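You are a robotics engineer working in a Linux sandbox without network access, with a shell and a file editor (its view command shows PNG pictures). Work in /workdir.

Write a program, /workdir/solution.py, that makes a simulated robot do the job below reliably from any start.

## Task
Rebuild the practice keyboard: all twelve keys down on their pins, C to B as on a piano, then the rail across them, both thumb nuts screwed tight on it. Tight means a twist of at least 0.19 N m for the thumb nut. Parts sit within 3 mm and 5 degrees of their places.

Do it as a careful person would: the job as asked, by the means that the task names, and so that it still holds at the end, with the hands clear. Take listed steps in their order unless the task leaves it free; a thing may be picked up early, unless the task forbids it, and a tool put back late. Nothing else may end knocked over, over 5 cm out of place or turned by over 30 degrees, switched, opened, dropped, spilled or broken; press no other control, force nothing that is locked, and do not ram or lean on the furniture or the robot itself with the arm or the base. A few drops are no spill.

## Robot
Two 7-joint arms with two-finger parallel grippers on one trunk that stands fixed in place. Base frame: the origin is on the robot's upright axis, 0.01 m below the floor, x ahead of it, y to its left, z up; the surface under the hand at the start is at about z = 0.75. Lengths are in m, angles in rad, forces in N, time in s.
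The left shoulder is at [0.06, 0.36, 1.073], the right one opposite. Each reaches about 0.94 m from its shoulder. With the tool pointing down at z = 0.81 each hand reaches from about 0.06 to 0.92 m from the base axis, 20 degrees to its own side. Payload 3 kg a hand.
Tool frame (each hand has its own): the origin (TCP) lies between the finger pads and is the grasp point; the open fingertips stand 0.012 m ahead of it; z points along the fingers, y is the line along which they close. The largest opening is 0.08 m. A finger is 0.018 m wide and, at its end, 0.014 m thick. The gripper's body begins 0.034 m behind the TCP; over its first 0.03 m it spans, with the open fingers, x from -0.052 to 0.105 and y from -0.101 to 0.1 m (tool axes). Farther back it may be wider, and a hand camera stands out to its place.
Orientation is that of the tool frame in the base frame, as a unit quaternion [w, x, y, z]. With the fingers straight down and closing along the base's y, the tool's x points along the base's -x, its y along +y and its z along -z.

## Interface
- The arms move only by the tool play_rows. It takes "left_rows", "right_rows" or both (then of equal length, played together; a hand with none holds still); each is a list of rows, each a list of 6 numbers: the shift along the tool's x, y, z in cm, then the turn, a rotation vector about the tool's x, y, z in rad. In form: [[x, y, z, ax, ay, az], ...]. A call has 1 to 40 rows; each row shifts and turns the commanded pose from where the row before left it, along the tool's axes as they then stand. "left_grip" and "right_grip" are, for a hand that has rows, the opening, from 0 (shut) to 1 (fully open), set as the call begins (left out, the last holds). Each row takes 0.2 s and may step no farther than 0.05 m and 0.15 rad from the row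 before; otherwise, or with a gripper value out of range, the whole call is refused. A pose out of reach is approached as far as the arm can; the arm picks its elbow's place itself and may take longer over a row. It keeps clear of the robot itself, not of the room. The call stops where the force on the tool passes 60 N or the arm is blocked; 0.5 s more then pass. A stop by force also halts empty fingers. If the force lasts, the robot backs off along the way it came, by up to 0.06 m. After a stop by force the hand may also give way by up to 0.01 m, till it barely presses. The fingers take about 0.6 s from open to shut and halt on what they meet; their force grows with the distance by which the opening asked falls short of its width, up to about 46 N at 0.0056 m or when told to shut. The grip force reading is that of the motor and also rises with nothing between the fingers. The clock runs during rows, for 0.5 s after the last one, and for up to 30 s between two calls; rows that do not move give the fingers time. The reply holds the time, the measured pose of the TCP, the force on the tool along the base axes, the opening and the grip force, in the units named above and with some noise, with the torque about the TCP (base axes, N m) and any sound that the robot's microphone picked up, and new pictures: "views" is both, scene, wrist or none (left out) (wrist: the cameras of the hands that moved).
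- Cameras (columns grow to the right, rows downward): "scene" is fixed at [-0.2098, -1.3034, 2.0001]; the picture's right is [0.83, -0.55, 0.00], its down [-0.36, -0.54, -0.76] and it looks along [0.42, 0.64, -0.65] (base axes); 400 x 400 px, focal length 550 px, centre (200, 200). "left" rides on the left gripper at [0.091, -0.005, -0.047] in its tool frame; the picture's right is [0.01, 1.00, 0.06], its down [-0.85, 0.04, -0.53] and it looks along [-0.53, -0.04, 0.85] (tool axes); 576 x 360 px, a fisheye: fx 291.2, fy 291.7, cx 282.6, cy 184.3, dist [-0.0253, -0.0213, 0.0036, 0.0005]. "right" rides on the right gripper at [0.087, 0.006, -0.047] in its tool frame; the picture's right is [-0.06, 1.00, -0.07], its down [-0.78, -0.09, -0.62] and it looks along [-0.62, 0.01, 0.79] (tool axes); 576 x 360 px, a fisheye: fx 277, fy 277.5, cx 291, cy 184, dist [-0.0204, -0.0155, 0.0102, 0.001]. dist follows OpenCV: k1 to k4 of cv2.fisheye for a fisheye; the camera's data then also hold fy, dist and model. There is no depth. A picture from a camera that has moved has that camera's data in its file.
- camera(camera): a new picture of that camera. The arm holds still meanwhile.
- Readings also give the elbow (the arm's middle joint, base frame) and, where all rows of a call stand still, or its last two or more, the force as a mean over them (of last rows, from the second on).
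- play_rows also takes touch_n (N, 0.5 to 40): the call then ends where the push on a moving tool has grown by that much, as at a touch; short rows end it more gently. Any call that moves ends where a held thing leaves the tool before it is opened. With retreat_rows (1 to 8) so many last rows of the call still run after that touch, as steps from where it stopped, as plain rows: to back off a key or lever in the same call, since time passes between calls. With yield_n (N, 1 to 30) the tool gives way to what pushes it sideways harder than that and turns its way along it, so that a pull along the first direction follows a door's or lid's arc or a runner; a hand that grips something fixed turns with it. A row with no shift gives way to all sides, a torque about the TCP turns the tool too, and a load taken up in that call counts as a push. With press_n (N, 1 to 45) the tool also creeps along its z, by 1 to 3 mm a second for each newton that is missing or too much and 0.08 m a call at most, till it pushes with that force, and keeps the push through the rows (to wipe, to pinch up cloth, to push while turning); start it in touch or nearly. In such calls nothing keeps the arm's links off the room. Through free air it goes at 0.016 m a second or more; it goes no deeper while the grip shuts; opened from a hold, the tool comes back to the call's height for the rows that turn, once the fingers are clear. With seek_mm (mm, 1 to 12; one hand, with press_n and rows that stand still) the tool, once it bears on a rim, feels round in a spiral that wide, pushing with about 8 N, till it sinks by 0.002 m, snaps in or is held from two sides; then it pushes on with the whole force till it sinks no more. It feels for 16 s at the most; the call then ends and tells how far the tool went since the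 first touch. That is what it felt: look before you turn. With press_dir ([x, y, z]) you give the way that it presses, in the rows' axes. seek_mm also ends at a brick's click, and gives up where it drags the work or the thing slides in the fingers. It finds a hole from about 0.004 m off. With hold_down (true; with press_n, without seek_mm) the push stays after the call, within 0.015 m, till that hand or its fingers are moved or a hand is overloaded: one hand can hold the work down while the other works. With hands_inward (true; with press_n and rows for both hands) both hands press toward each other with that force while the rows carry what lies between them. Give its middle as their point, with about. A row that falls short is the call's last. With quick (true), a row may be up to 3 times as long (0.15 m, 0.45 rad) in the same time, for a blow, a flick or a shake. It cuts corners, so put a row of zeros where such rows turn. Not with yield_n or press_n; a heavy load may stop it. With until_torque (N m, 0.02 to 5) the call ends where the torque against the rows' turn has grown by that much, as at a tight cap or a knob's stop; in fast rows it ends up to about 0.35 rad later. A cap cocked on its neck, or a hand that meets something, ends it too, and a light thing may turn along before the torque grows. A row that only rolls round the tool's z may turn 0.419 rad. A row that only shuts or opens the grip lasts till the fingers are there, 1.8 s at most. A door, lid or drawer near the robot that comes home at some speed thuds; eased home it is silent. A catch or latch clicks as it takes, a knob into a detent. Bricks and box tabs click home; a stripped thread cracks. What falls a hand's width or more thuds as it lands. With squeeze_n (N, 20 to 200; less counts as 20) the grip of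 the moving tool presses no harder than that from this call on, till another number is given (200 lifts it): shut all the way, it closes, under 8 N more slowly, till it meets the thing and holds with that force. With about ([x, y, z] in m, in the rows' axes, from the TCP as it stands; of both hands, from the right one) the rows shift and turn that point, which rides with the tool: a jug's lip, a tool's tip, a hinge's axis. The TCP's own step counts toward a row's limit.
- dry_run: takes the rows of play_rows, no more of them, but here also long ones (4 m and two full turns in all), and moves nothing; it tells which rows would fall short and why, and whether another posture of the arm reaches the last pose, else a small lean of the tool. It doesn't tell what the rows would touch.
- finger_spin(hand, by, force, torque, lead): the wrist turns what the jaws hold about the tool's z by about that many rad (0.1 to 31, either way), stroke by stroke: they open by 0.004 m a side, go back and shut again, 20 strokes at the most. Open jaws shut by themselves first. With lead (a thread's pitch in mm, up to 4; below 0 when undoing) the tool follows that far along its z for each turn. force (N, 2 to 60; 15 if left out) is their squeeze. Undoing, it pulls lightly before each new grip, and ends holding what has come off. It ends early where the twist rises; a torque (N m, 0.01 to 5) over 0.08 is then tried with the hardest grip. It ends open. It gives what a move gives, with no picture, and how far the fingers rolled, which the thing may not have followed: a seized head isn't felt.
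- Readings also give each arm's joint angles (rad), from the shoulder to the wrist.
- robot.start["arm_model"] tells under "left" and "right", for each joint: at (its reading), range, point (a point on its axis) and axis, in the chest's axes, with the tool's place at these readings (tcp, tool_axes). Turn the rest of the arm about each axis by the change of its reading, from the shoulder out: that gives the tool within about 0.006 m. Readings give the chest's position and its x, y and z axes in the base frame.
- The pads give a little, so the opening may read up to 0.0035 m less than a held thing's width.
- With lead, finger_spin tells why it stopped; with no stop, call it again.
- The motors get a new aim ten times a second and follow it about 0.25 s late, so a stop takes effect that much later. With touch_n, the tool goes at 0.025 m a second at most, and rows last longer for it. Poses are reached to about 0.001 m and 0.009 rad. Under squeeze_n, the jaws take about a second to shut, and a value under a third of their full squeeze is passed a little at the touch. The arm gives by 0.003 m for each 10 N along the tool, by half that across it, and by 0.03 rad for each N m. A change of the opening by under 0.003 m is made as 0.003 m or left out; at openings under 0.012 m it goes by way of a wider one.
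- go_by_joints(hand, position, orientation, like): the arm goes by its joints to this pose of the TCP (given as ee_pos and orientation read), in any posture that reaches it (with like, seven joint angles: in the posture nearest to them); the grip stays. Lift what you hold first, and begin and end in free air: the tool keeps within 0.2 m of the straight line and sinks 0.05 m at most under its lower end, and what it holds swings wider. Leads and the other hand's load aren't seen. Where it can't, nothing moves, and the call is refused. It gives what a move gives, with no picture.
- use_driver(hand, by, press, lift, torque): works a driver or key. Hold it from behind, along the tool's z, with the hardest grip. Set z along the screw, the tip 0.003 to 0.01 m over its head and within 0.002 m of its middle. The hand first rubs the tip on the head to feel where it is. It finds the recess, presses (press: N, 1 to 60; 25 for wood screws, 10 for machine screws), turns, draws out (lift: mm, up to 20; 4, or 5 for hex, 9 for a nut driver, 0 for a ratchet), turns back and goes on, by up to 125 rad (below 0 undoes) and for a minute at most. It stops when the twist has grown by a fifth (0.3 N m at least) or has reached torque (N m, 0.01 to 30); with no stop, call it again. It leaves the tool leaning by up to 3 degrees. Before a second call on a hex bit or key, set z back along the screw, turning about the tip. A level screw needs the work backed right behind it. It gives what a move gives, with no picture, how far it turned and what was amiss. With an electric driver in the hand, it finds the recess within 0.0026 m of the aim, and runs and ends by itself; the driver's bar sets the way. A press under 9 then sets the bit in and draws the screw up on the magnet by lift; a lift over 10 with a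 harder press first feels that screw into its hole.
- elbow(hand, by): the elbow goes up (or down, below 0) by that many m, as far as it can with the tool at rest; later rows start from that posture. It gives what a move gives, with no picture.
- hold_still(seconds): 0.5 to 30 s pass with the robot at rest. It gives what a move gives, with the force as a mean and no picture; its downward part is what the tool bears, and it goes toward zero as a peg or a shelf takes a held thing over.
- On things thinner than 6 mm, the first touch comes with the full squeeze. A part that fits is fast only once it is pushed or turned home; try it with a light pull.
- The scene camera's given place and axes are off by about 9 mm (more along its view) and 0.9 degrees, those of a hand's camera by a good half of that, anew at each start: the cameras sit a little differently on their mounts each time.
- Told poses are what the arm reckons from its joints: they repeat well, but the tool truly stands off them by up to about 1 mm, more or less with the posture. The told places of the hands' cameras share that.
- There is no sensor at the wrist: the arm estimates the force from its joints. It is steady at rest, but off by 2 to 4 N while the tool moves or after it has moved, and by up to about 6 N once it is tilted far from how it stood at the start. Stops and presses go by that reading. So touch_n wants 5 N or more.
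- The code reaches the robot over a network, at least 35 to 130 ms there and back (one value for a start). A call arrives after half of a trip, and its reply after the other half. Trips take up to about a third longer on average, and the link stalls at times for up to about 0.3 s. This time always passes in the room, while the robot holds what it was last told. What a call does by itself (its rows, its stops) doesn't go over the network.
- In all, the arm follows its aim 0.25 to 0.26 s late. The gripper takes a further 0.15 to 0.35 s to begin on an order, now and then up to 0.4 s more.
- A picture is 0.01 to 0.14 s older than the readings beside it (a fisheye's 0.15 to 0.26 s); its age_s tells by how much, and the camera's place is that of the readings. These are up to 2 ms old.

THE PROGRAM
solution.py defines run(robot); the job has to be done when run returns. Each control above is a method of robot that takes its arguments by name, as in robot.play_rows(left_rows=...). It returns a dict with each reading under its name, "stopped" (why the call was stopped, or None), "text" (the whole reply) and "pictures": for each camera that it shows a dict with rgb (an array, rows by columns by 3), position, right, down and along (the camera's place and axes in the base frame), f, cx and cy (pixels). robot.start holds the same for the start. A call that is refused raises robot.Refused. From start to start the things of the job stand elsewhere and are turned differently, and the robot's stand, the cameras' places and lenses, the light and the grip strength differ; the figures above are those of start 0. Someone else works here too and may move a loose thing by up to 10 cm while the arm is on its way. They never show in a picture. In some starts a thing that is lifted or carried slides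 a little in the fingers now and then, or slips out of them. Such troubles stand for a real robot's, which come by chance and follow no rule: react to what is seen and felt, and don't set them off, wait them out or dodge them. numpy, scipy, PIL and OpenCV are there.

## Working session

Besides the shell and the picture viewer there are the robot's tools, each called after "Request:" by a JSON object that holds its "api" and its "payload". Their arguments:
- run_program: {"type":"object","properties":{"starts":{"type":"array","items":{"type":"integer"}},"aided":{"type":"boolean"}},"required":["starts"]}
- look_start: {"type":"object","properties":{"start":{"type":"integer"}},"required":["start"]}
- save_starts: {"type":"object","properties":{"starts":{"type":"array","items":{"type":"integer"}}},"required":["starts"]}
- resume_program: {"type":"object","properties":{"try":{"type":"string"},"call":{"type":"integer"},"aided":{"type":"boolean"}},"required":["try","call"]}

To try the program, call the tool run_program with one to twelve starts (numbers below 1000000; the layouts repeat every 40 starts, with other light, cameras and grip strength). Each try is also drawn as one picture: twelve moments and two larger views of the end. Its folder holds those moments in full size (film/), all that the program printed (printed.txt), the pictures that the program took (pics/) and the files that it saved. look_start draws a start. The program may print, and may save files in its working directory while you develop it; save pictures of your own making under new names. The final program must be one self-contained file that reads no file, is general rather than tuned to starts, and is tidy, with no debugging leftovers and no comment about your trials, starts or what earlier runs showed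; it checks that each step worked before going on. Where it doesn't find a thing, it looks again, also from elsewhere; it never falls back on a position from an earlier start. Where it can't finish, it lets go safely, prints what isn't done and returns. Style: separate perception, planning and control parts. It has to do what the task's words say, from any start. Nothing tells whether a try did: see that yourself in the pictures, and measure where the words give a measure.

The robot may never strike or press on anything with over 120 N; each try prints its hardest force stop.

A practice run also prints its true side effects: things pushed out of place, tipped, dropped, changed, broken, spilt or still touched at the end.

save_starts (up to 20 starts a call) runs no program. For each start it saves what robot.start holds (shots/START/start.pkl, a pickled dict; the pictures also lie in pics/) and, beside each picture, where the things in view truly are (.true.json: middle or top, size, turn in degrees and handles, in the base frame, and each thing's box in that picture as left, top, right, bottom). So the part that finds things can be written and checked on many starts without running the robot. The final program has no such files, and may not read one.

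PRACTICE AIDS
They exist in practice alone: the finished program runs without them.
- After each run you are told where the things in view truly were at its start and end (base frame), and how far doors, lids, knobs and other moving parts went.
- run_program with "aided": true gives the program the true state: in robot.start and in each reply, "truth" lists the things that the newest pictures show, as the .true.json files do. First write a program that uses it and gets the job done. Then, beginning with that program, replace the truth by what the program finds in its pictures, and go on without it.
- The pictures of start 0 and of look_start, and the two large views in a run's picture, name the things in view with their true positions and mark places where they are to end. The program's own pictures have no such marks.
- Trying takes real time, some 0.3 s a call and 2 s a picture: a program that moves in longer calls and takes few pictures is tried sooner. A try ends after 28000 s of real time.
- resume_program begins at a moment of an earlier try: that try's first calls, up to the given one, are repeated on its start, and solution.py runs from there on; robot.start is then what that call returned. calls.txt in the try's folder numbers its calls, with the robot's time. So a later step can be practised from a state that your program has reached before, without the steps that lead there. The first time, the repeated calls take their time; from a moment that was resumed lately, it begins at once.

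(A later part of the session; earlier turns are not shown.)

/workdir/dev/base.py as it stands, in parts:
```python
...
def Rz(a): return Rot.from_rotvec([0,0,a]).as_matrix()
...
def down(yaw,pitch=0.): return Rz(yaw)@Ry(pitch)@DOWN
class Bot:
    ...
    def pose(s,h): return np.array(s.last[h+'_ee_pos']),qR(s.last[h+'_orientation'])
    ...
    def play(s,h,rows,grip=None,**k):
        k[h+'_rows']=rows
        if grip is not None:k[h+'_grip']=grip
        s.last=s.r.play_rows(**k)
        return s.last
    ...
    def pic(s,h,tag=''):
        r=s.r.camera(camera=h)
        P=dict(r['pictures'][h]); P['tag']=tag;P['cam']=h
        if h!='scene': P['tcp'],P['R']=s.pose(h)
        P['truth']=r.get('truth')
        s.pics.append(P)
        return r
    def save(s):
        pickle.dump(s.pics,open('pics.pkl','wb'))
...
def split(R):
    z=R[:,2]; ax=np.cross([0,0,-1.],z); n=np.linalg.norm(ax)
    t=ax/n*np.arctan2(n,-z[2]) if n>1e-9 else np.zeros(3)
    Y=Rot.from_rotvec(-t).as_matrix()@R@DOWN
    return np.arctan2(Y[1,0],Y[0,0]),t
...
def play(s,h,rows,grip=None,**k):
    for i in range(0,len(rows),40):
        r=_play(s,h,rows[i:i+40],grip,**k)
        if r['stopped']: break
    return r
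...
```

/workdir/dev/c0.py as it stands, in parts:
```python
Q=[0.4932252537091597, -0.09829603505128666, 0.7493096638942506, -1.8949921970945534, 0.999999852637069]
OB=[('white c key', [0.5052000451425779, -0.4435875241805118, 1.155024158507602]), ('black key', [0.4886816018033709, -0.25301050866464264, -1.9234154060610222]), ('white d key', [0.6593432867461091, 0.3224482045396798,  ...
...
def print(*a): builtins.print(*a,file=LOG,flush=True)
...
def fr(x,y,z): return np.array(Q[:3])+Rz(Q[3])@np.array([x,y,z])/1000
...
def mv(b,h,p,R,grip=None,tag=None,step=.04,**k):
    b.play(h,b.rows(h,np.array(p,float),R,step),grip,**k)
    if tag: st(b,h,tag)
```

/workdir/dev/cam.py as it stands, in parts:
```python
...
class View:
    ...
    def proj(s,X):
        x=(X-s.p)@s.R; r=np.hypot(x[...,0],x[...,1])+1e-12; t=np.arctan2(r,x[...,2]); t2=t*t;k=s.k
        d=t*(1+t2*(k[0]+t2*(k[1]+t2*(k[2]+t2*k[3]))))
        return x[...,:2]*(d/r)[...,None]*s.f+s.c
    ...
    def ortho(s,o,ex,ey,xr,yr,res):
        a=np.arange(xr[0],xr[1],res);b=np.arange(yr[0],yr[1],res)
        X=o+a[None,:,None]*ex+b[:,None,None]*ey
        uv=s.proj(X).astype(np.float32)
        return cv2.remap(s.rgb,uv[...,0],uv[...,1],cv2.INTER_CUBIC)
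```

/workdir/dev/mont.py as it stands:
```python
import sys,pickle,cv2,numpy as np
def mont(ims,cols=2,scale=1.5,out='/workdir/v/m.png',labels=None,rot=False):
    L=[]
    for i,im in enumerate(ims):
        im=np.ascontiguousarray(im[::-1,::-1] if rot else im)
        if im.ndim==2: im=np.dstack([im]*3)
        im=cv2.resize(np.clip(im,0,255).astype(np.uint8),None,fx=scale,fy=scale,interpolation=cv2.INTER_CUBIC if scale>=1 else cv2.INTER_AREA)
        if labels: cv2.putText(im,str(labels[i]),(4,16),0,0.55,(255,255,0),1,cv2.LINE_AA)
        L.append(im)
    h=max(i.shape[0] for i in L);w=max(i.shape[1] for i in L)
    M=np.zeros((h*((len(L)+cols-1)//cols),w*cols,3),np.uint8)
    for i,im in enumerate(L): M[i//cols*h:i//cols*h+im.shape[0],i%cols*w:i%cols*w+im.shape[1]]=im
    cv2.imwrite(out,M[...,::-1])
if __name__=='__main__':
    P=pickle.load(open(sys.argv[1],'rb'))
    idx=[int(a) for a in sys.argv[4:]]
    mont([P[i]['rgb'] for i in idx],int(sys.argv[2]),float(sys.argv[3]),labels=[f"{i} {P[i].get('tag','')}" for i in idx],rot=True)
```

View /workdir/v/m.png

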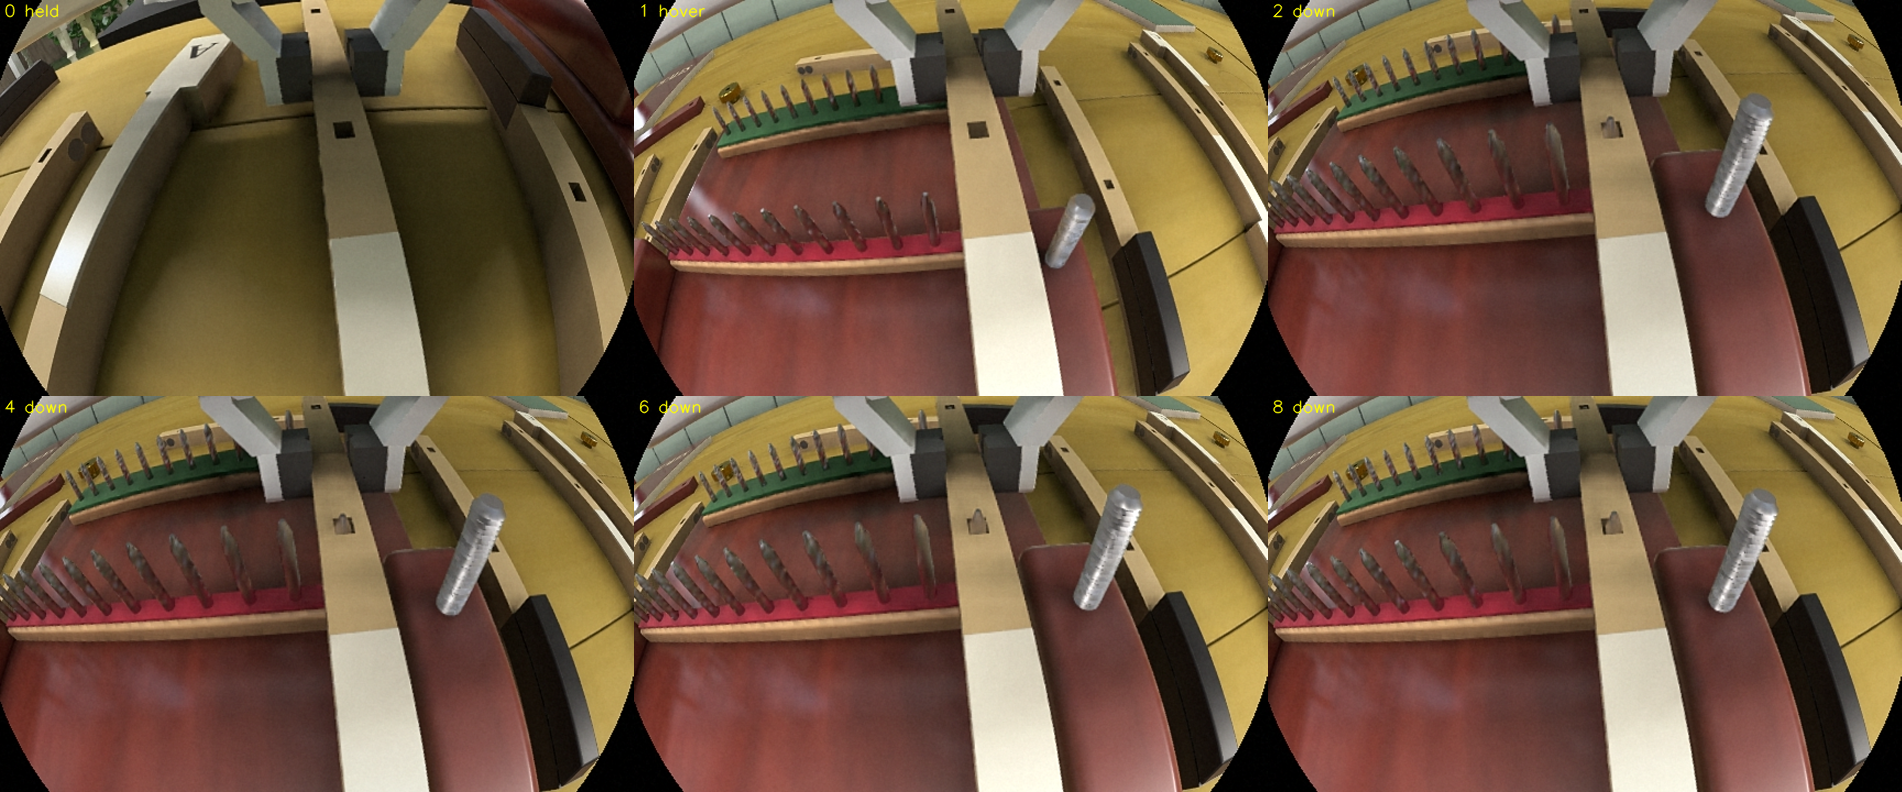

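```bash
cd /workdir; cat >> dev/c0.py <<'E'
CMD={}
Bot.meas=Bot.pose
def cpose(s,h): return CMD.get(h) or s.meas(h)
_p2=Bot.play
def play2(s,h,rows,grip=None,**k):
    p,R=cpose(s,h); r=_p2(s,h,rows,grip,**k)
    for w in rows: p=p+R@np.array(w[:3])/100; R=R@Rot.from_rotvec(w[3:]).as_matrix()
    CMD[h]=None if r['stopped'] or 'press_n' in k or 'now the measured' in r['text'] else (p,R)
    return r
Bot.play=play2; Bot.pose=cpose
def st(b,h,tag=''):
    r=b.last; p,R=b.meas(h); pc,Rc=b.pose(h)
    print(tag,'t',r['clock'],'p',(Rz(Q[3]).T@(p-Q[:3])*1000).round(1),'e',((p-pc)*1e3).round(1),(Rot.from_matrix(R@Rc.T).as_rotvec()*1e3).round(0),'F',r[h+'_wrist_force'],'T',r[h+'_wrist_torque'][2],'op',r[h+'_opening'],r[h+'_gripper_force'],[l for l in r['text'].split('\n') if not l.startswith(('left','right','chest','clock','stops so'))], 'STOP' if r['stopped'] else '')
def tr(r,n): print([(t['centre'],t['yaw'],t['tilt'],t['foot_top_z']) for t in r['truth'] if n in t['name']])
E
cat dev/base.py dev/c0.py > solution.py; cat >> solution.py <<'E'
WIG=[[0,0,-.3,0,0,.03],[0,0,.3,0,0,-.03]]
def run(robot):
    b=Bot(robot); h='right'
    mv(b,'left',[0.40,0.55,1.05],down(0,0.3))
    R=down(Q[3]+np.pi/2)
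    n,o=OB[11]; Rk=down(o[2]+np.pi/2); GY=30
    g=np.r_[o[:2],Q[2]+.020]+Rz(o[2])@[0,GY/1000,0]
    mv(b,h,g+[0,0,.1],Rk,.32,tag='a'); b.play(h,WIG);st(b,h,'wig'); mv(b,h,g+[0,0,.02],Rk); mv(b,h,g,Rk,tag='at key',touch_n=8)
    b.play(h,Z,0.)
    mv(b,h,g+[0,0,.1],Rk); X=5.5*14.27
    mv(b,h,fr(X,16.7+GY,120),R,tag='b')
    mv(b,h,fr(X,16.7+GY,83),R,tag='hover'); b.play(h,WIG);st(b,h,'wig')
    mv(b,h,fr(X,16.7+GY,59),R,tag='down',touch_n=8,step=.005)
    b.play(h,Z,.26);st(b,h,'open'); mv(b,h,fr(X,16.7+GY,83),R); tr(b.pic(h,'released'),' b ')
    mv(b,h,fr(X,16.7+GY,140),R); g=np.array([.5843,-.6098,Q[2]+.017])
    mv(b,h,g+[0,0,.12],down(0),.5)
    h='left'; n,o=OB[12]; Rk=down(o[2]); g2=np.r_[o[:2],Q[2]+.0155]
    mv(b,h,g2+[0,0,.1],Rk,.5,tag='c');b.play(h,WIG);st(b,h,'wig');mv(b,h,g2+[0,0,.02],Rk); mv(b,h,g2,Rk,tag='at rail',touch_n=8); b.play(h,Z,0.);st(b,h,'closed')
    mv(b,h,g2+[0,0,.12],Rk); R=down(Q[3]); mv(b,h,fr(0,-3.45,135),R); mv(b,h,fr(0,-3.45,97),R,tag='d');b.play(h,WIG);st(b,h,'wig'); tr(b.pic(h,'rail'),'rail')
    mv(b,h,fr(0,-3.45,63),R,tag='down',touch_n=8,step=.005); tr(b.pic(h,'rail'),'rail')
    if b.meas(h)[0][2]-Q[2]>.075:
        b.play(h,Z*2,press_n=8,seek_mm=3);st(b,h,'seek')
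    b.play(h,Z,.45); mv(b,h,fr(0,-3.45,150),R); tr(b.pic(h,'rail'),'rail'); mv(b,'left',[0.40,0.55,1.05],down(0,0.3))
    h='right'; R=down(Q[3]+np.pi/2)
    mv(b,h,g+[0,0,.02],down(0));mv(b,h,g,down(0),tag='at nut',touch_n=8); b.play(h,Z,0.);st(b,h,'closed')
    mv(b,h,g+[0,0,.12],down(0)); mv(b,h,fr(97,-3.45,137),R); mv(b,h,fr(97,-3.45,99),R,tag='e');b.play(h,WIG);st(b,h,'wig'); tr(b.pic(h,'nut'),'nut')
    mv(b,h,fr(97,-3.45,85),R,tag='down',touch_n=6,step=.002); tr(b.pic(h,'nut'),'nut')
    for i in range(5):
        b.last=robot.finger_spin(hand=h,by=6 if i==0 else 30,lead=1.0,torque=.3); CMD[h]=None; st(b,h,'spin'); t=b.last['text']; print([k for k in b.last if not k.startswith(('left_','right_'))]); tr(b.pic(h,'nut'),'nut')
        if 'twist' in t and i>1: break
    b.save()
E
```

```text
(no output)
```

Request:
{"api": "run_program", "payload": {"starts": [0], "aided": true}}

```text
start 0: the program ran to its end; ended at 277 s after 50 calls; force stops 0; side effects: the hand isn't clear of octave rail; picture: runs/007_start0/film.png
truly, at the start (base frame, m): practice keyboard frame middle [0.493, -0.098, 0.788], turned -109.0 degrees; white c key middle [0.522, -0.446, 0.758], turned 66.0 degrees; black key middle [0.496, -0.256, 0.763], turned -110.0 degrees; white d key middle [0.676, 0.318, 0.758], turned 77.0 degrees; black key middle [0.589, 0.09, 0.763], turned -97.0 degrees; white e key middle [0.536, 0.145, 0.758], turned -93.0 degrees; white f key middle [0.556, 0.031, 0.758], turned -113.0 degrees; black key middle [0.611, 0.257, 0.763], turned -96.0 degrees; white g key middle [0.545, 0.217, 0.758], turned 85.0 degrees; black key middle [0.678, -0.204, 0.763], turned -29.0 degrees; white a key middle [0.493, -0.382, 0.758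], turned -111.0 degrees; black key middle [0.377, -0.541, 0.763], turned -123.0 degrees; white b key middle [0.469, -0.313, 0.758], turned 79.0 degrees; key rail middle [0.77, 0.138, 0.757], turned -89.0 degrees; thumb nut middle [0.746, -0.024, 0.758], turned 19.0 degrees; thumb nut middle [0.585, -0.61, 0.758], turned -136.0 degrees
truly, at the end (base frame, m): practice keyboard frame middle [0.491, -0.1, 0.788], turned -109.0 degrees; white c key middle [0.522, -0.446, 0.758], turned 66.0 degrees; black key middle [0.496, -0.256, 0.763], turned -110.0 degrees; white d key middle [0.676, 0.318, 0.758], turned 77.0 degrees; black key middle [0.589, 0.09, 0.763], turned -97.0 degrees; white e key middle [0.536, 0.145, 0.758], turned -93.0 degrees; white f key middle [0.556, 0.031, 0.758], turned -113.0 degrees; black key middle [0.611, 0.257, 0.763], turned -96.0 degrees; white g key middle [0.545, 0.217, 0.758], turned 85.0 degrees; black key middle [0.678, -0.204, 0.763], turned -29.0 degrees; white a key middle [0.493, -0.382, 0.758], turned -111.0 degrees; black key middle [0.377, -0.541, 0.763], turned -123.0 degrees; white b key middle [0.469, -0.167, 0.788], turned -109.0 degrees; key rail middle [0.488, -0.099, 0.806], turned -109.0 degrees; thumb nut middle [0.746, -0.024, 0.758], turned 19.0 degrees; thumb nut middle [0.456, -0.19, 0.821], turned 107.0 degrees
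```

```bash
cd /workdir; d=$(ls -d runs/* | tail -1); echo $d; cat $d/log.txt | cut -c1-530; python dev/mont.py $d/pics.pkl 3 1.1 0 1 3 4 5 -1
```

```text
runs/007_start0
a t 9.0 p [213.   -1.5 120.2] e [-0.  -0.5  0.2] [0. 2. 5.] F [-0.9, -0.6, 1.1] T -0.01 op 0.026 0.1 [] 
wig t 10.0 p [212.8  -1.3 121. ] e [ 0.2 -0.4  1. ] [0. 2. 3.] F [-0.1, 0.3, 0.9] T 0.02 op 0.026 0.1 [] 
at key t 12.5 p [213.1  -2.1  20.1] e [-0.6 -0.4  0.1] [0. 2. 3.] F [-1.3, 0.6, 0.4] T -0.08 op 0.026 0.0 [] 
b t 20.4 p [ 78.4  46.5 120.9] e [-0.2  0.2  0.9] [-2.  0. 11.] F [-1.5, 0.9, -1.0] T 0.04 op 0.0112 45.9 [] 
hover t 21.2 p [78.3 47.  83.4] e [0.3 0.1 0.4] [-2. -2.  1.] F [-0.7, 1.4, 0.1] T 0.02 op 0.0112 45.9 [] 
wig t 22.2 p [78.5 46.5 83.5] e [-0.2  0.1  0.5] [-2. -2.  1.] F [-0.5, -0.3, 0.1] T -0.16 op 0.0112 46.6 [] 
down t 23.9 p [77.1 46.3 60.1] e [0.1 1.5 1.1] [-1. -4.  1.] F [0.2, 2.3, 1.1] T -0.04 op 0.0112 45.8 [] 
open t 25.1 p [78.4 46.9 59.2] e [0.2 0.1 0.2] [-0. -2.  1.] F [-0.3, 0.0, 1.1] T 0.04 op 0.0213 0.1 [] 
[([0.471, -0.166, 0.788], -109.0, 0, [0.78, 0.796])]
c t 34.3 p [-314.2  186.9  115.8] e [0.7 2.3 0.3] [1. 1. 4.] F [-0.3, 2.2, 0.2] T 0.12 op 0.04 0.2 [] 
wig t 36.1 p [-313.1  186.9  115.3] e [ 0.3  1.3 -0.2] [ 1.  1. -1.] F [0.4, 0.6, 0.2] T 0.15 op 0.04 0.1 [] 
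at rail t 38.6 p [-313.1  187.    15.1] e [ 0.4  1.2 -0.4] [ 1.  1. -1.] F [-1.0, 1.5, -0.4] T 0.06 op 0.04 0.0 [] 
closed t 39.8 p [-313.2  187.    15.2] e [ 0.4  1.3 -0.3] [ 1.  1. -1.] F [-1.1, 1.2, -0.1] T 0.08 op 0.0211 45.9 [] 
d t 44.7 p [-0.4 -3.9 96.5] e [-0.4  0.5 -0.5] [-0. -3. -2.] F [-0.3, 1.4, 0.0] T 0.08 op 0.0211 45.7 [] 
wig t 45.7 p [-0.6 -3.7 96.6] e [-0.1  0.7 -0.4] [-0. -3. -2.] F [0.2, 0.7, -0.7] T 0.07 op 0.0211 46.5 [] 
[([0.489, -0.098, 0.838], -109.0, 0, [0.831, 0.845])]
down t 48.0 p [-0.7 -3.8 71.2] e [0. 0. 0.] [0. 0. 0.] F [-0.2, 1.5, 1.8] T 0.25 op 0.0211 45.6 ["stopped in row 7 (left hand): the force on the tool changed by as much as was asked; the commanded pose now lies on the row's line, as far along as the tool got"] STOP
[([0.489, -0.098, 0.813], -109.0, 0, [0.806, 0.82])]
[([0.49, -0.098, 0.806], -109.0, 0, [0.799, 0.813])]
at nut t 58.0 p [455.5 249.1  17.4] e [0.  0.4 0.4] [4. 2. 6.] F [-1.2, 0.9, 1.8] T 0.05 op 0.0403 0.0 [] 
closed t 59.0 p [455.4 249.1  17.3] e [0.  0.5 0.3] [4. 2. 6.] F [-1.3, 1.0, 1.9] T 0.05 op 0.0249 46.0 [] 
e t 64.8 p [ 97.9  -3.7 100.5] e [-0.6 -0.8  1.5] [ 2. -0.  7.] F [-0.6, 0.2, -0.7] T -0.04 op 0.0249 45.8 [] 
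wig t 66.6 p [ 98.1  -4.7 100.1] e [-1.6 -0.7  1.1] [-0.  0.  5.] F [0.2, 0.4, 0.5] T 0.06 op 0.0249 45.6 [] 
[([0.746, -0.024, 0.758], 19.0, 0, [0.75, 0.766]), ([0.458, -0.19, 0.84], -154.0, 0, [0.832, 0.848])]
down t 68.9 p [98.1 -4.6 88.2] e [0. 0. 0.] [0. 0. 0.] F [-0.4, 1.2, 1.0] T 0.08 op 0.0249 45.6 ["stopped in row 7 (right hand): the force on the tool changed by as much as was asked; the commanded pose now lies on the row's line, as far along as the tool got"] STOP
[([0.746, -0.024, 0.758], 19.0, 0, [0.75, 0.766]), ([0.458, -0.19, 0.828], -154.0, 0, [0.82, 0.837])]
spin t 97.2 p [98.2 -5.2 87.1] e [0. 0. 0.] [0. 0. 0.] F [-0.7, -0.3, 1.6] T 0.05 op 0.0392 0.1 ['fingers rolled: 6.004', 'strokes: 3'] 
['stopped', 'text', 'clock', 'chest position', 'chest axes', 'fingers rolled', 'strokes', 'truth', 'pictures']
[([0.746, -0.024, 0.758], 19.0, 0, [0.75, 0.766]), ([0.458, -0.19, 0.828], -138.0, 0, [0.819, 0.836])]
spin t 164.2 p [97.7 -6.4 83.8] e [0. 0. 0.] [0. 0. 0.] F [-0.8, 1.1, 0.8] T 0.04 op 0.0392 0.1 ['fingers rolled: 17.104', 'strokes: 6'] 
['stopped', 'text', 'clock', 'chest position', 'chest axes', 'fingers rolled', 'strokes', 'truth', 'pictures']
[([0.746, -0.024, 0.758], 19.0, 0, [0.75, 0.766]), ([0.457, -0.19, 0.825], -38.0, 0, [0.817, 0.833])]
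spin t 229.2 p [99.2 -6.1 82.7] e [0. 0. 0.] [0. 0. 0.] F [-1.1, -0.4, -0.6] T 0.13 op 0.0392 0.1 ['fingers rolled: 15.708', 'strokes: 6'] 
['stopped', 'text', 'clock', 'chest position', 'chest axes', 'fingers rolled', 'strokes', 'truth', 'pictures']
[([0.746, -0.024, 0.758], 19.0, 0, [0.75, 0.766]), ([0.456, -0.19, 0.822], 141.0, 0, [0.814, 0.83])]
spin t 276.7 p [99.5 -5.9 81.8] e [0. 0. 0.] [0. 0. 0.] F [-1.0, -0.8, 0.9] T 0.05 op 0.0392 0.2 ['fingers rolled: 6.772', 'strokes: 5', 'stopped: the twist at the wrist rose to the torque asked for'] STOP
['stopped', 'text', 'clock', 'chest position', 'chest axes', 'fingers rolled', 'strokes', 'truth', 'pictures']
[([0.746, -0.024, 0.758], 19.0, 0, [0.75, 0.766]), ([0.456, -0.19, 0.821], 107.0, 0, [0.813, 0.829])]
```

View /workdir/v/m.png

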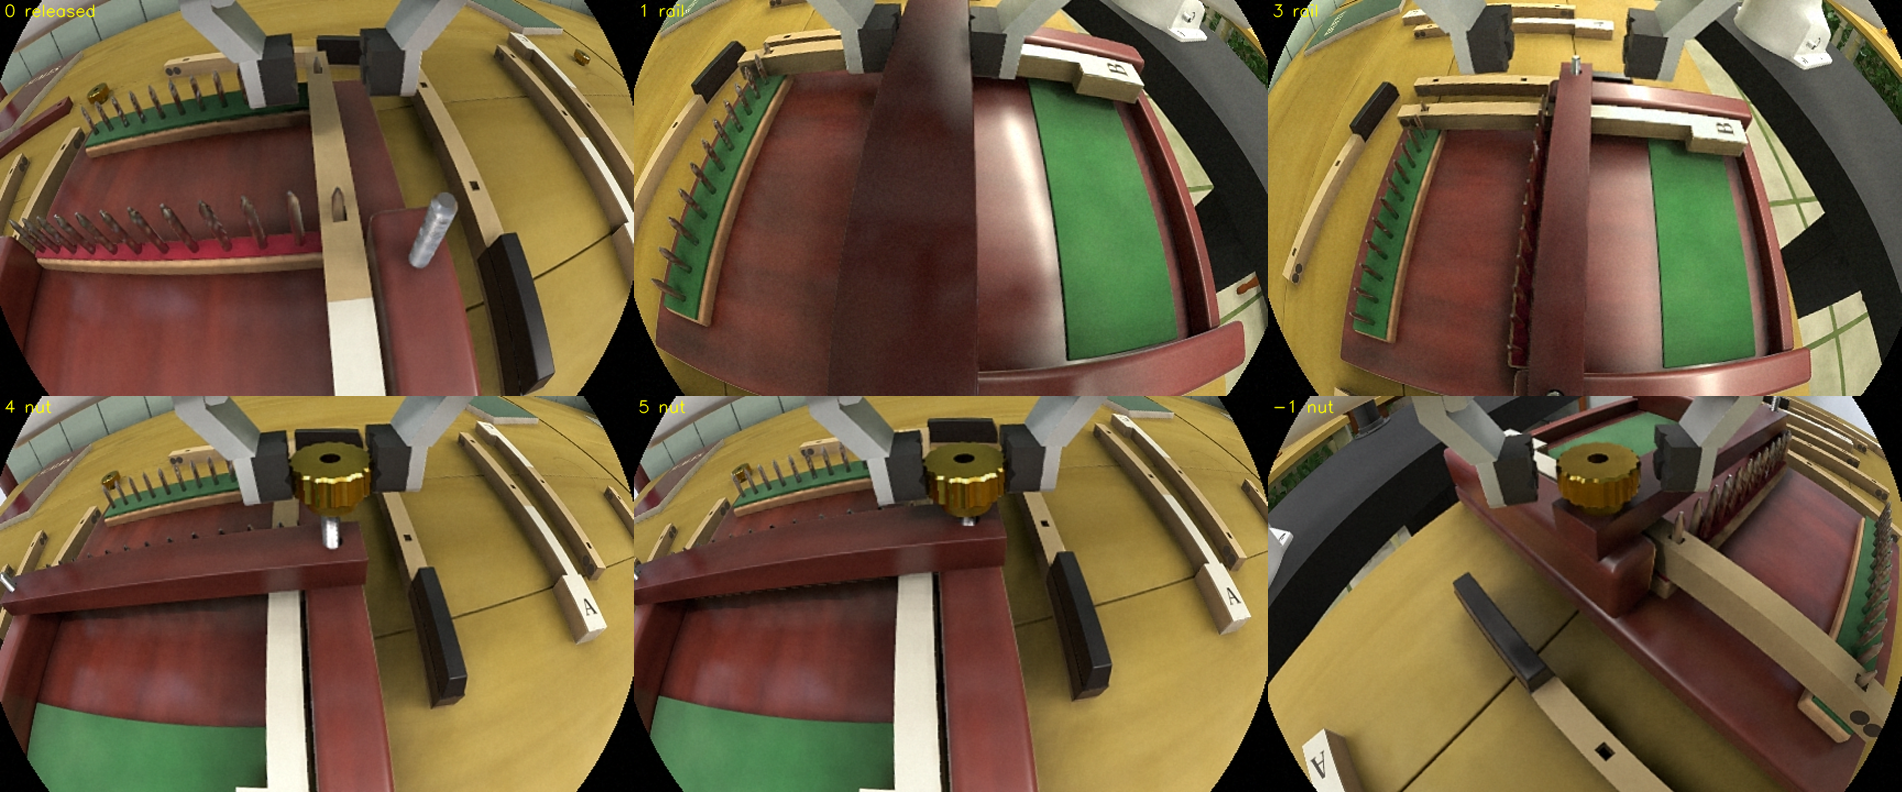

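```bash
cd /workdir
cat > dev/o3.py <<'E'
import sys; sys.path.insert(0,'/workdir/dev')
from cam import *; from mont import mont
cal=pickle.load(open('dev/cal2.pkl','rb')); ims=[]
for st,ks in ((4,(1,4)),(7,(1,4)),(14,(2,5)),(36,(1,4)),(37,(1,5)),(0,(2,5))):
    Ps=pickle.load(open(f'runs/005_start{st}/pics.pkl','rb')); q,he,pv,ob=cal[st]
    for k in ks:
        v=View(Ps[k],he[Ps[k]['cam']][:6]*1e-3)
        ims.append(v.ortho(np.r_[v.p[:2],q[2]+.016],np.array([0,-1.,0]),np.array([-1.,0,0]),(-.24,.24),(-.27,.17) if k>2 else(-.22,.22),.001))
mont(ims,4,1)
E
python dev/o3.py
```

```text
(no output)
```

View /workdir/v/m.png

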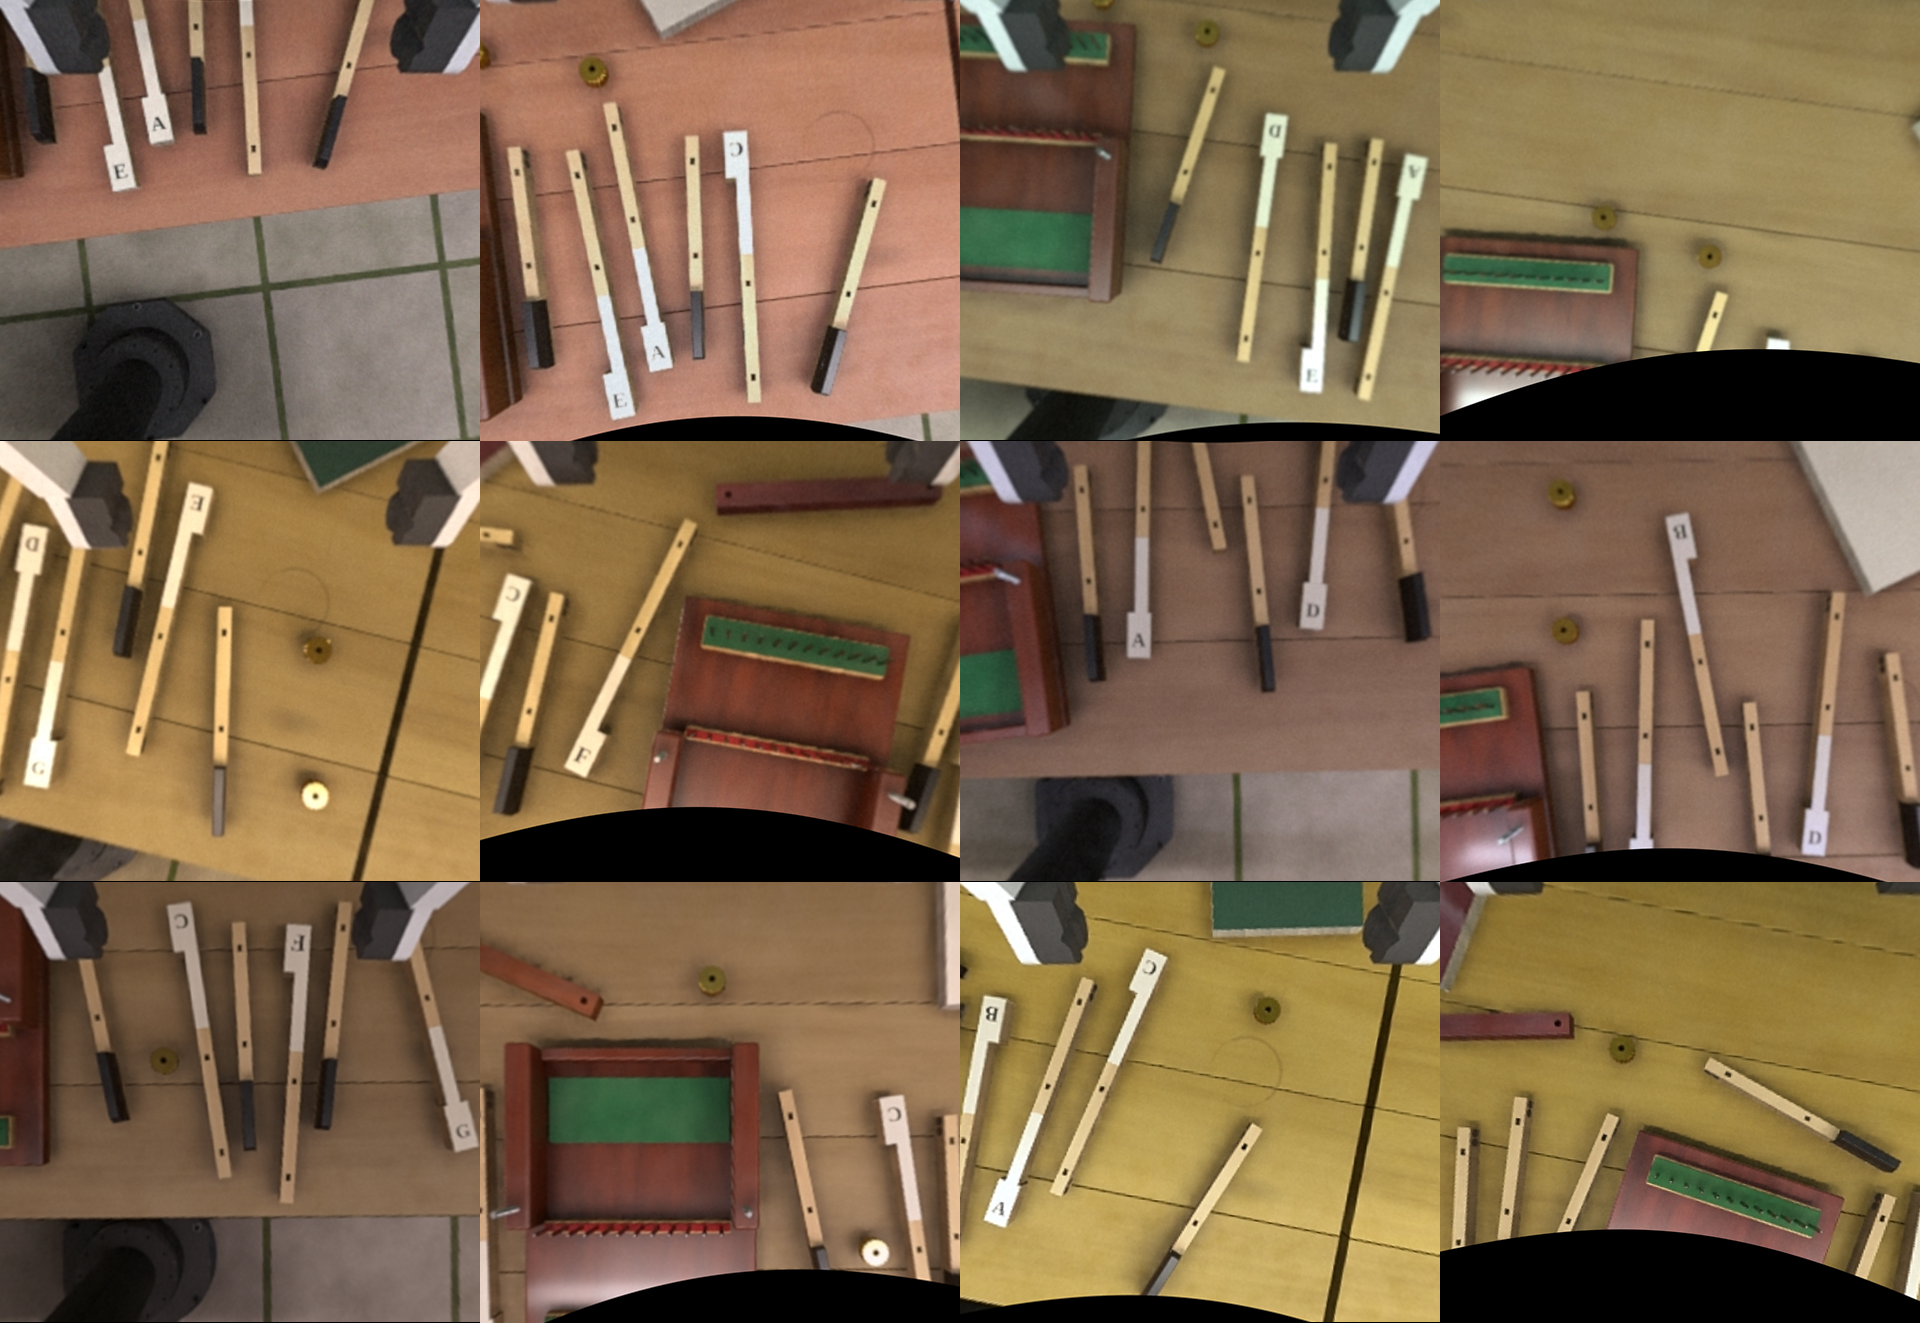

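```bash
cd /workdir; cat > dev/glyph.py <<'E'
import sys; sys.path.insert(0,'/workdir/dev')
from cam import *; from mont import mont
cal=pickle.load(open('dev/cal2.pkl','rb')); O=dict(c=4.74,d=0,e=-4.74,f=5.1,g=1.7,a=-1.7,b=-5.1); acc={k:[] for k in O}
for st,(q,he,pv,ob) in cal.items():
    Ps=pickle.load(open(f'runs/005_start{st}/pics.pkl','rb'))
    if st==0: Ps+=pickle.load(open('runs/004_start0/pics.pkl','rb'))
    for P,d in zip(Ps,pv):
        v=View(P,(he[P['cam']][:6]+d)*1e-3)
        for n,o in ob:
            if 'white' not in n: continue
            R=Rot.from_rotvec([0,0,o[2]]).as_matrix()*q[4]*1e-3; c=np.r_[o[:2],q[2]]+R@[O[n[6]],-130,16]
            r=v.p-c; uv=v.proj(c)
            if np.linalg.norm(r)<.24 and r[2]/np.linalg.norm(r)>.75 and 40<uv[1]<230 and 60<uv[0]<510:
                im=v.ortho(c,R[:,0],-R[:,1],(-8.875,9),(-11.875,12),.25).mean(2); im=1-im/np.percentile(im,80); acc[n[6]].append(im/np.percentile(im,98))
G=[np.median(acc[k],0) for k in O]; print([len(a) for a in acc.values()])
S=[cv2.resize(g,(18,24),interpolation=cv2.INTER_AREA) for g in G]
for r in range(24): print(r,' '.join(''.join('#' if x>.6 else '+' if x>.3 else '.' for x in s[r]) for s in S))
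import glob
M=[]
for s in range(40):
    d=pickle.load(open(f'shots/{s}/start.pkl','rb'))
    for h in('left','right'):
        q=d[h+'_orientation'];R=Rot.from_quat([*q[1:],q[0]]).as_matrix();P=d['pictures'][h]
        M.append(np.r_[R.T@(P['position']-d[h+'_ee_pos'])*1e3,R.T@P['along'],P['f'],P['cx'],P['cy'],P['rgb'].shape[:2],d[h+'_ee_pos'][0],abs(d[h+'_ee_pos'][1]),d[h+'_ee_pos'][2],d['chest position'][2]])
np.set_printoptions(suppress=True,precision=2,linewidth=200);print(np.min(M,0));print(np.max(M,0))
E
python dev/glyph.py
```

```text
[0, 3, 2, 8, 7, 7, 4]
0 .................. .................. .................. .................. .................. .................. ..................
1 .................. .................. .................. .................. .................. .................. ..................
2 .................. .................. .................. .................. .................. .................. ..................
3 .................. .................. .................. .................. .................. .................. ..................
4 .................. .................. .................. ...++++++++++++... .................. .................. ..................
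5 .................. ....++............ ...+###++++++..... ...+####+++++#+... .................. .................. ...+++++.++.......
6 .................. ...+##+++++++..... ...+###.....++.... ....+###.....++... ......+++++++..... .......+##+....... ...+####++##+.....
7 .................. ...+##+...+##+.... ....##+.....+..... ....+###.....++... ....+##+....++.... .......####....... ....+##+..+###....
8 .................. ....##+....###.... ...+##+........... ....+###.......... ....##+......+.... .......++##+...... ....+##....###....
9 .................. ...+##+....+##+... ...+##+........... ....+###.......... ...+##............ ......++.###...... ....+##+...###....
10 .................. ....##+....+##+... ...+###...++...... ....+###....+..... ...###............ ......+..+##...... ....+##+..+##+....
11 .................. ...+##+....+##+... ...+###+++#+...... ....+###+..++..... ...##+............ .....++..+##+..... ....+##+++##+.....
12 .................. ...+##+....+##+... ....###...++...... ....+###+++#+..... ...##+.....+++.... .....++...###..... ....+##++++##+....
13 .................. ...+##+....+##+... ....###........... ....+###...++..... ...###.....+##+... .....#++++###+.... ....+##+...+##+...
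14 .................. ....##+....+##+... ...+##+........... ....+##+....+..... ...+##.....+##.... ....++....+##+.... ....+##+....###...
15 .................. ....##+....+##.... ....##+......+.... ....+##+.......... ....##+....+##.... ....+......###.... ....+##+....###...
16 .................. ....##+...+##+.... ...+##+......+.... ....+###.......... .....##+...+##.... ...++......+##+... ....+##+....###...
17 .................. ...+##++++++...... ...+###++++++#.... ....+###.......... ......+++++++..... ...++......+###... ....+##+...+##+...
18 .................. .................. ...++++++++++..... ...+####++........ .................. ...+........++.... ...++#+++++++.....
19 .................. .................. .................. .................. .................. .................. ..................
20 .................. .................. .................. .................. .................. .................. ..................
21 .................. .................. .................. .................. .................. .................. ..................
22 .................. .................. .................. .................. .................. .................. ..................
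23 .................. .................. .................. .................. .................. .................. ..................
[ 83.08  -6.71 -49.28  -0.63  -0.07   0.77 248.5  270.7  169.2  360.   576.     0.39   0.01   0.99   1.07]
[ 95.41   6.   -41.52  -0.49   0.07   0.87 292.1  303.7  190.8  360.   576.     0.67   0.5    1.1    1.07]
numpy/_core/fromnumeric.py:3860: RuntimeWarning: Mean of empty slice.
  return _methods._mean(a, axis=axis, dtype=dtype,
numpy/_core/_methods.py:144: RuntimeWarning: invalid value encountered in scalar divide
  ret = ret.dtype.type(ret / rcount)
```

Request:
{"api": "save_starts", "payload": {"starts": [44,84,73]}}

```text
shots/44: start.pkl, pics/000_scene.true.json, pics/000_right.true.json, pics/000_left.true.json
shots/84: start.pkl, pics/000_scene.true.json, pics/000_right.true.json, pics/000_left.true.json
shots/73: start.pkl, pics/000_scene.true.json, pics/000_right.true.json, pics/000_left.true.json
```

```bash
cd /workdir; python - <<'E'
import json
for s in (4,44,84,33,73):
    T=json.load(open(f'shots/{s}/pics/000_scene.true.json'))['things']; print(s,[(t['centre'],t['yaw']) for t in (T[0],T[1],T[13],T[15])],T[0]['size'])
E
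```

```text
4 [([0.668, 0.037, 0.784], -83.0), ([0.672, -0.319, 0.753], 93.0), ([0.771, 0.366, 0.752], -82.0), ([0.889, -0.047, 0.753], -33.0)] [0.225, 0.298, 0.079]
44 [([0.668, 0.037, 0.784], -83.0), ([0.672, -0.319, 0.753], 93.0), ([0.771, 0.366, 0.752], -82.0), ([0.889, -0.047, 0.753], -33.0)] [0.225, 0.298, 0.079]
84 [([0.668, 0.037, 0.784], -83.0), ([0.672, -0.319, 0.753], 93.0), ([0.771, 0.366, 0.752], -82.0), ([0.889, -0.047, 0.753], -33.0)] [0.225, 0.298, 0.079]
33 [([0.67, -0.169, 0.781], -100.0), ([0.565, -0.399, 0.753], 78.0), ([0.881, 0.075, 0.752], -86.0), ([0.82, -0.308, 0.753], 56.0)] [0.201, 0.266, 0.071]
73 [([0.67, -0.169, 0.781], -100.0), ([0.565, -0.399, 0.753], 78.0), ([0.881, 0.075, 0.752], -86.0), ([0.82, -0.308, 0.753], 56.0)] [0.201, 0.266, 0.071]
```

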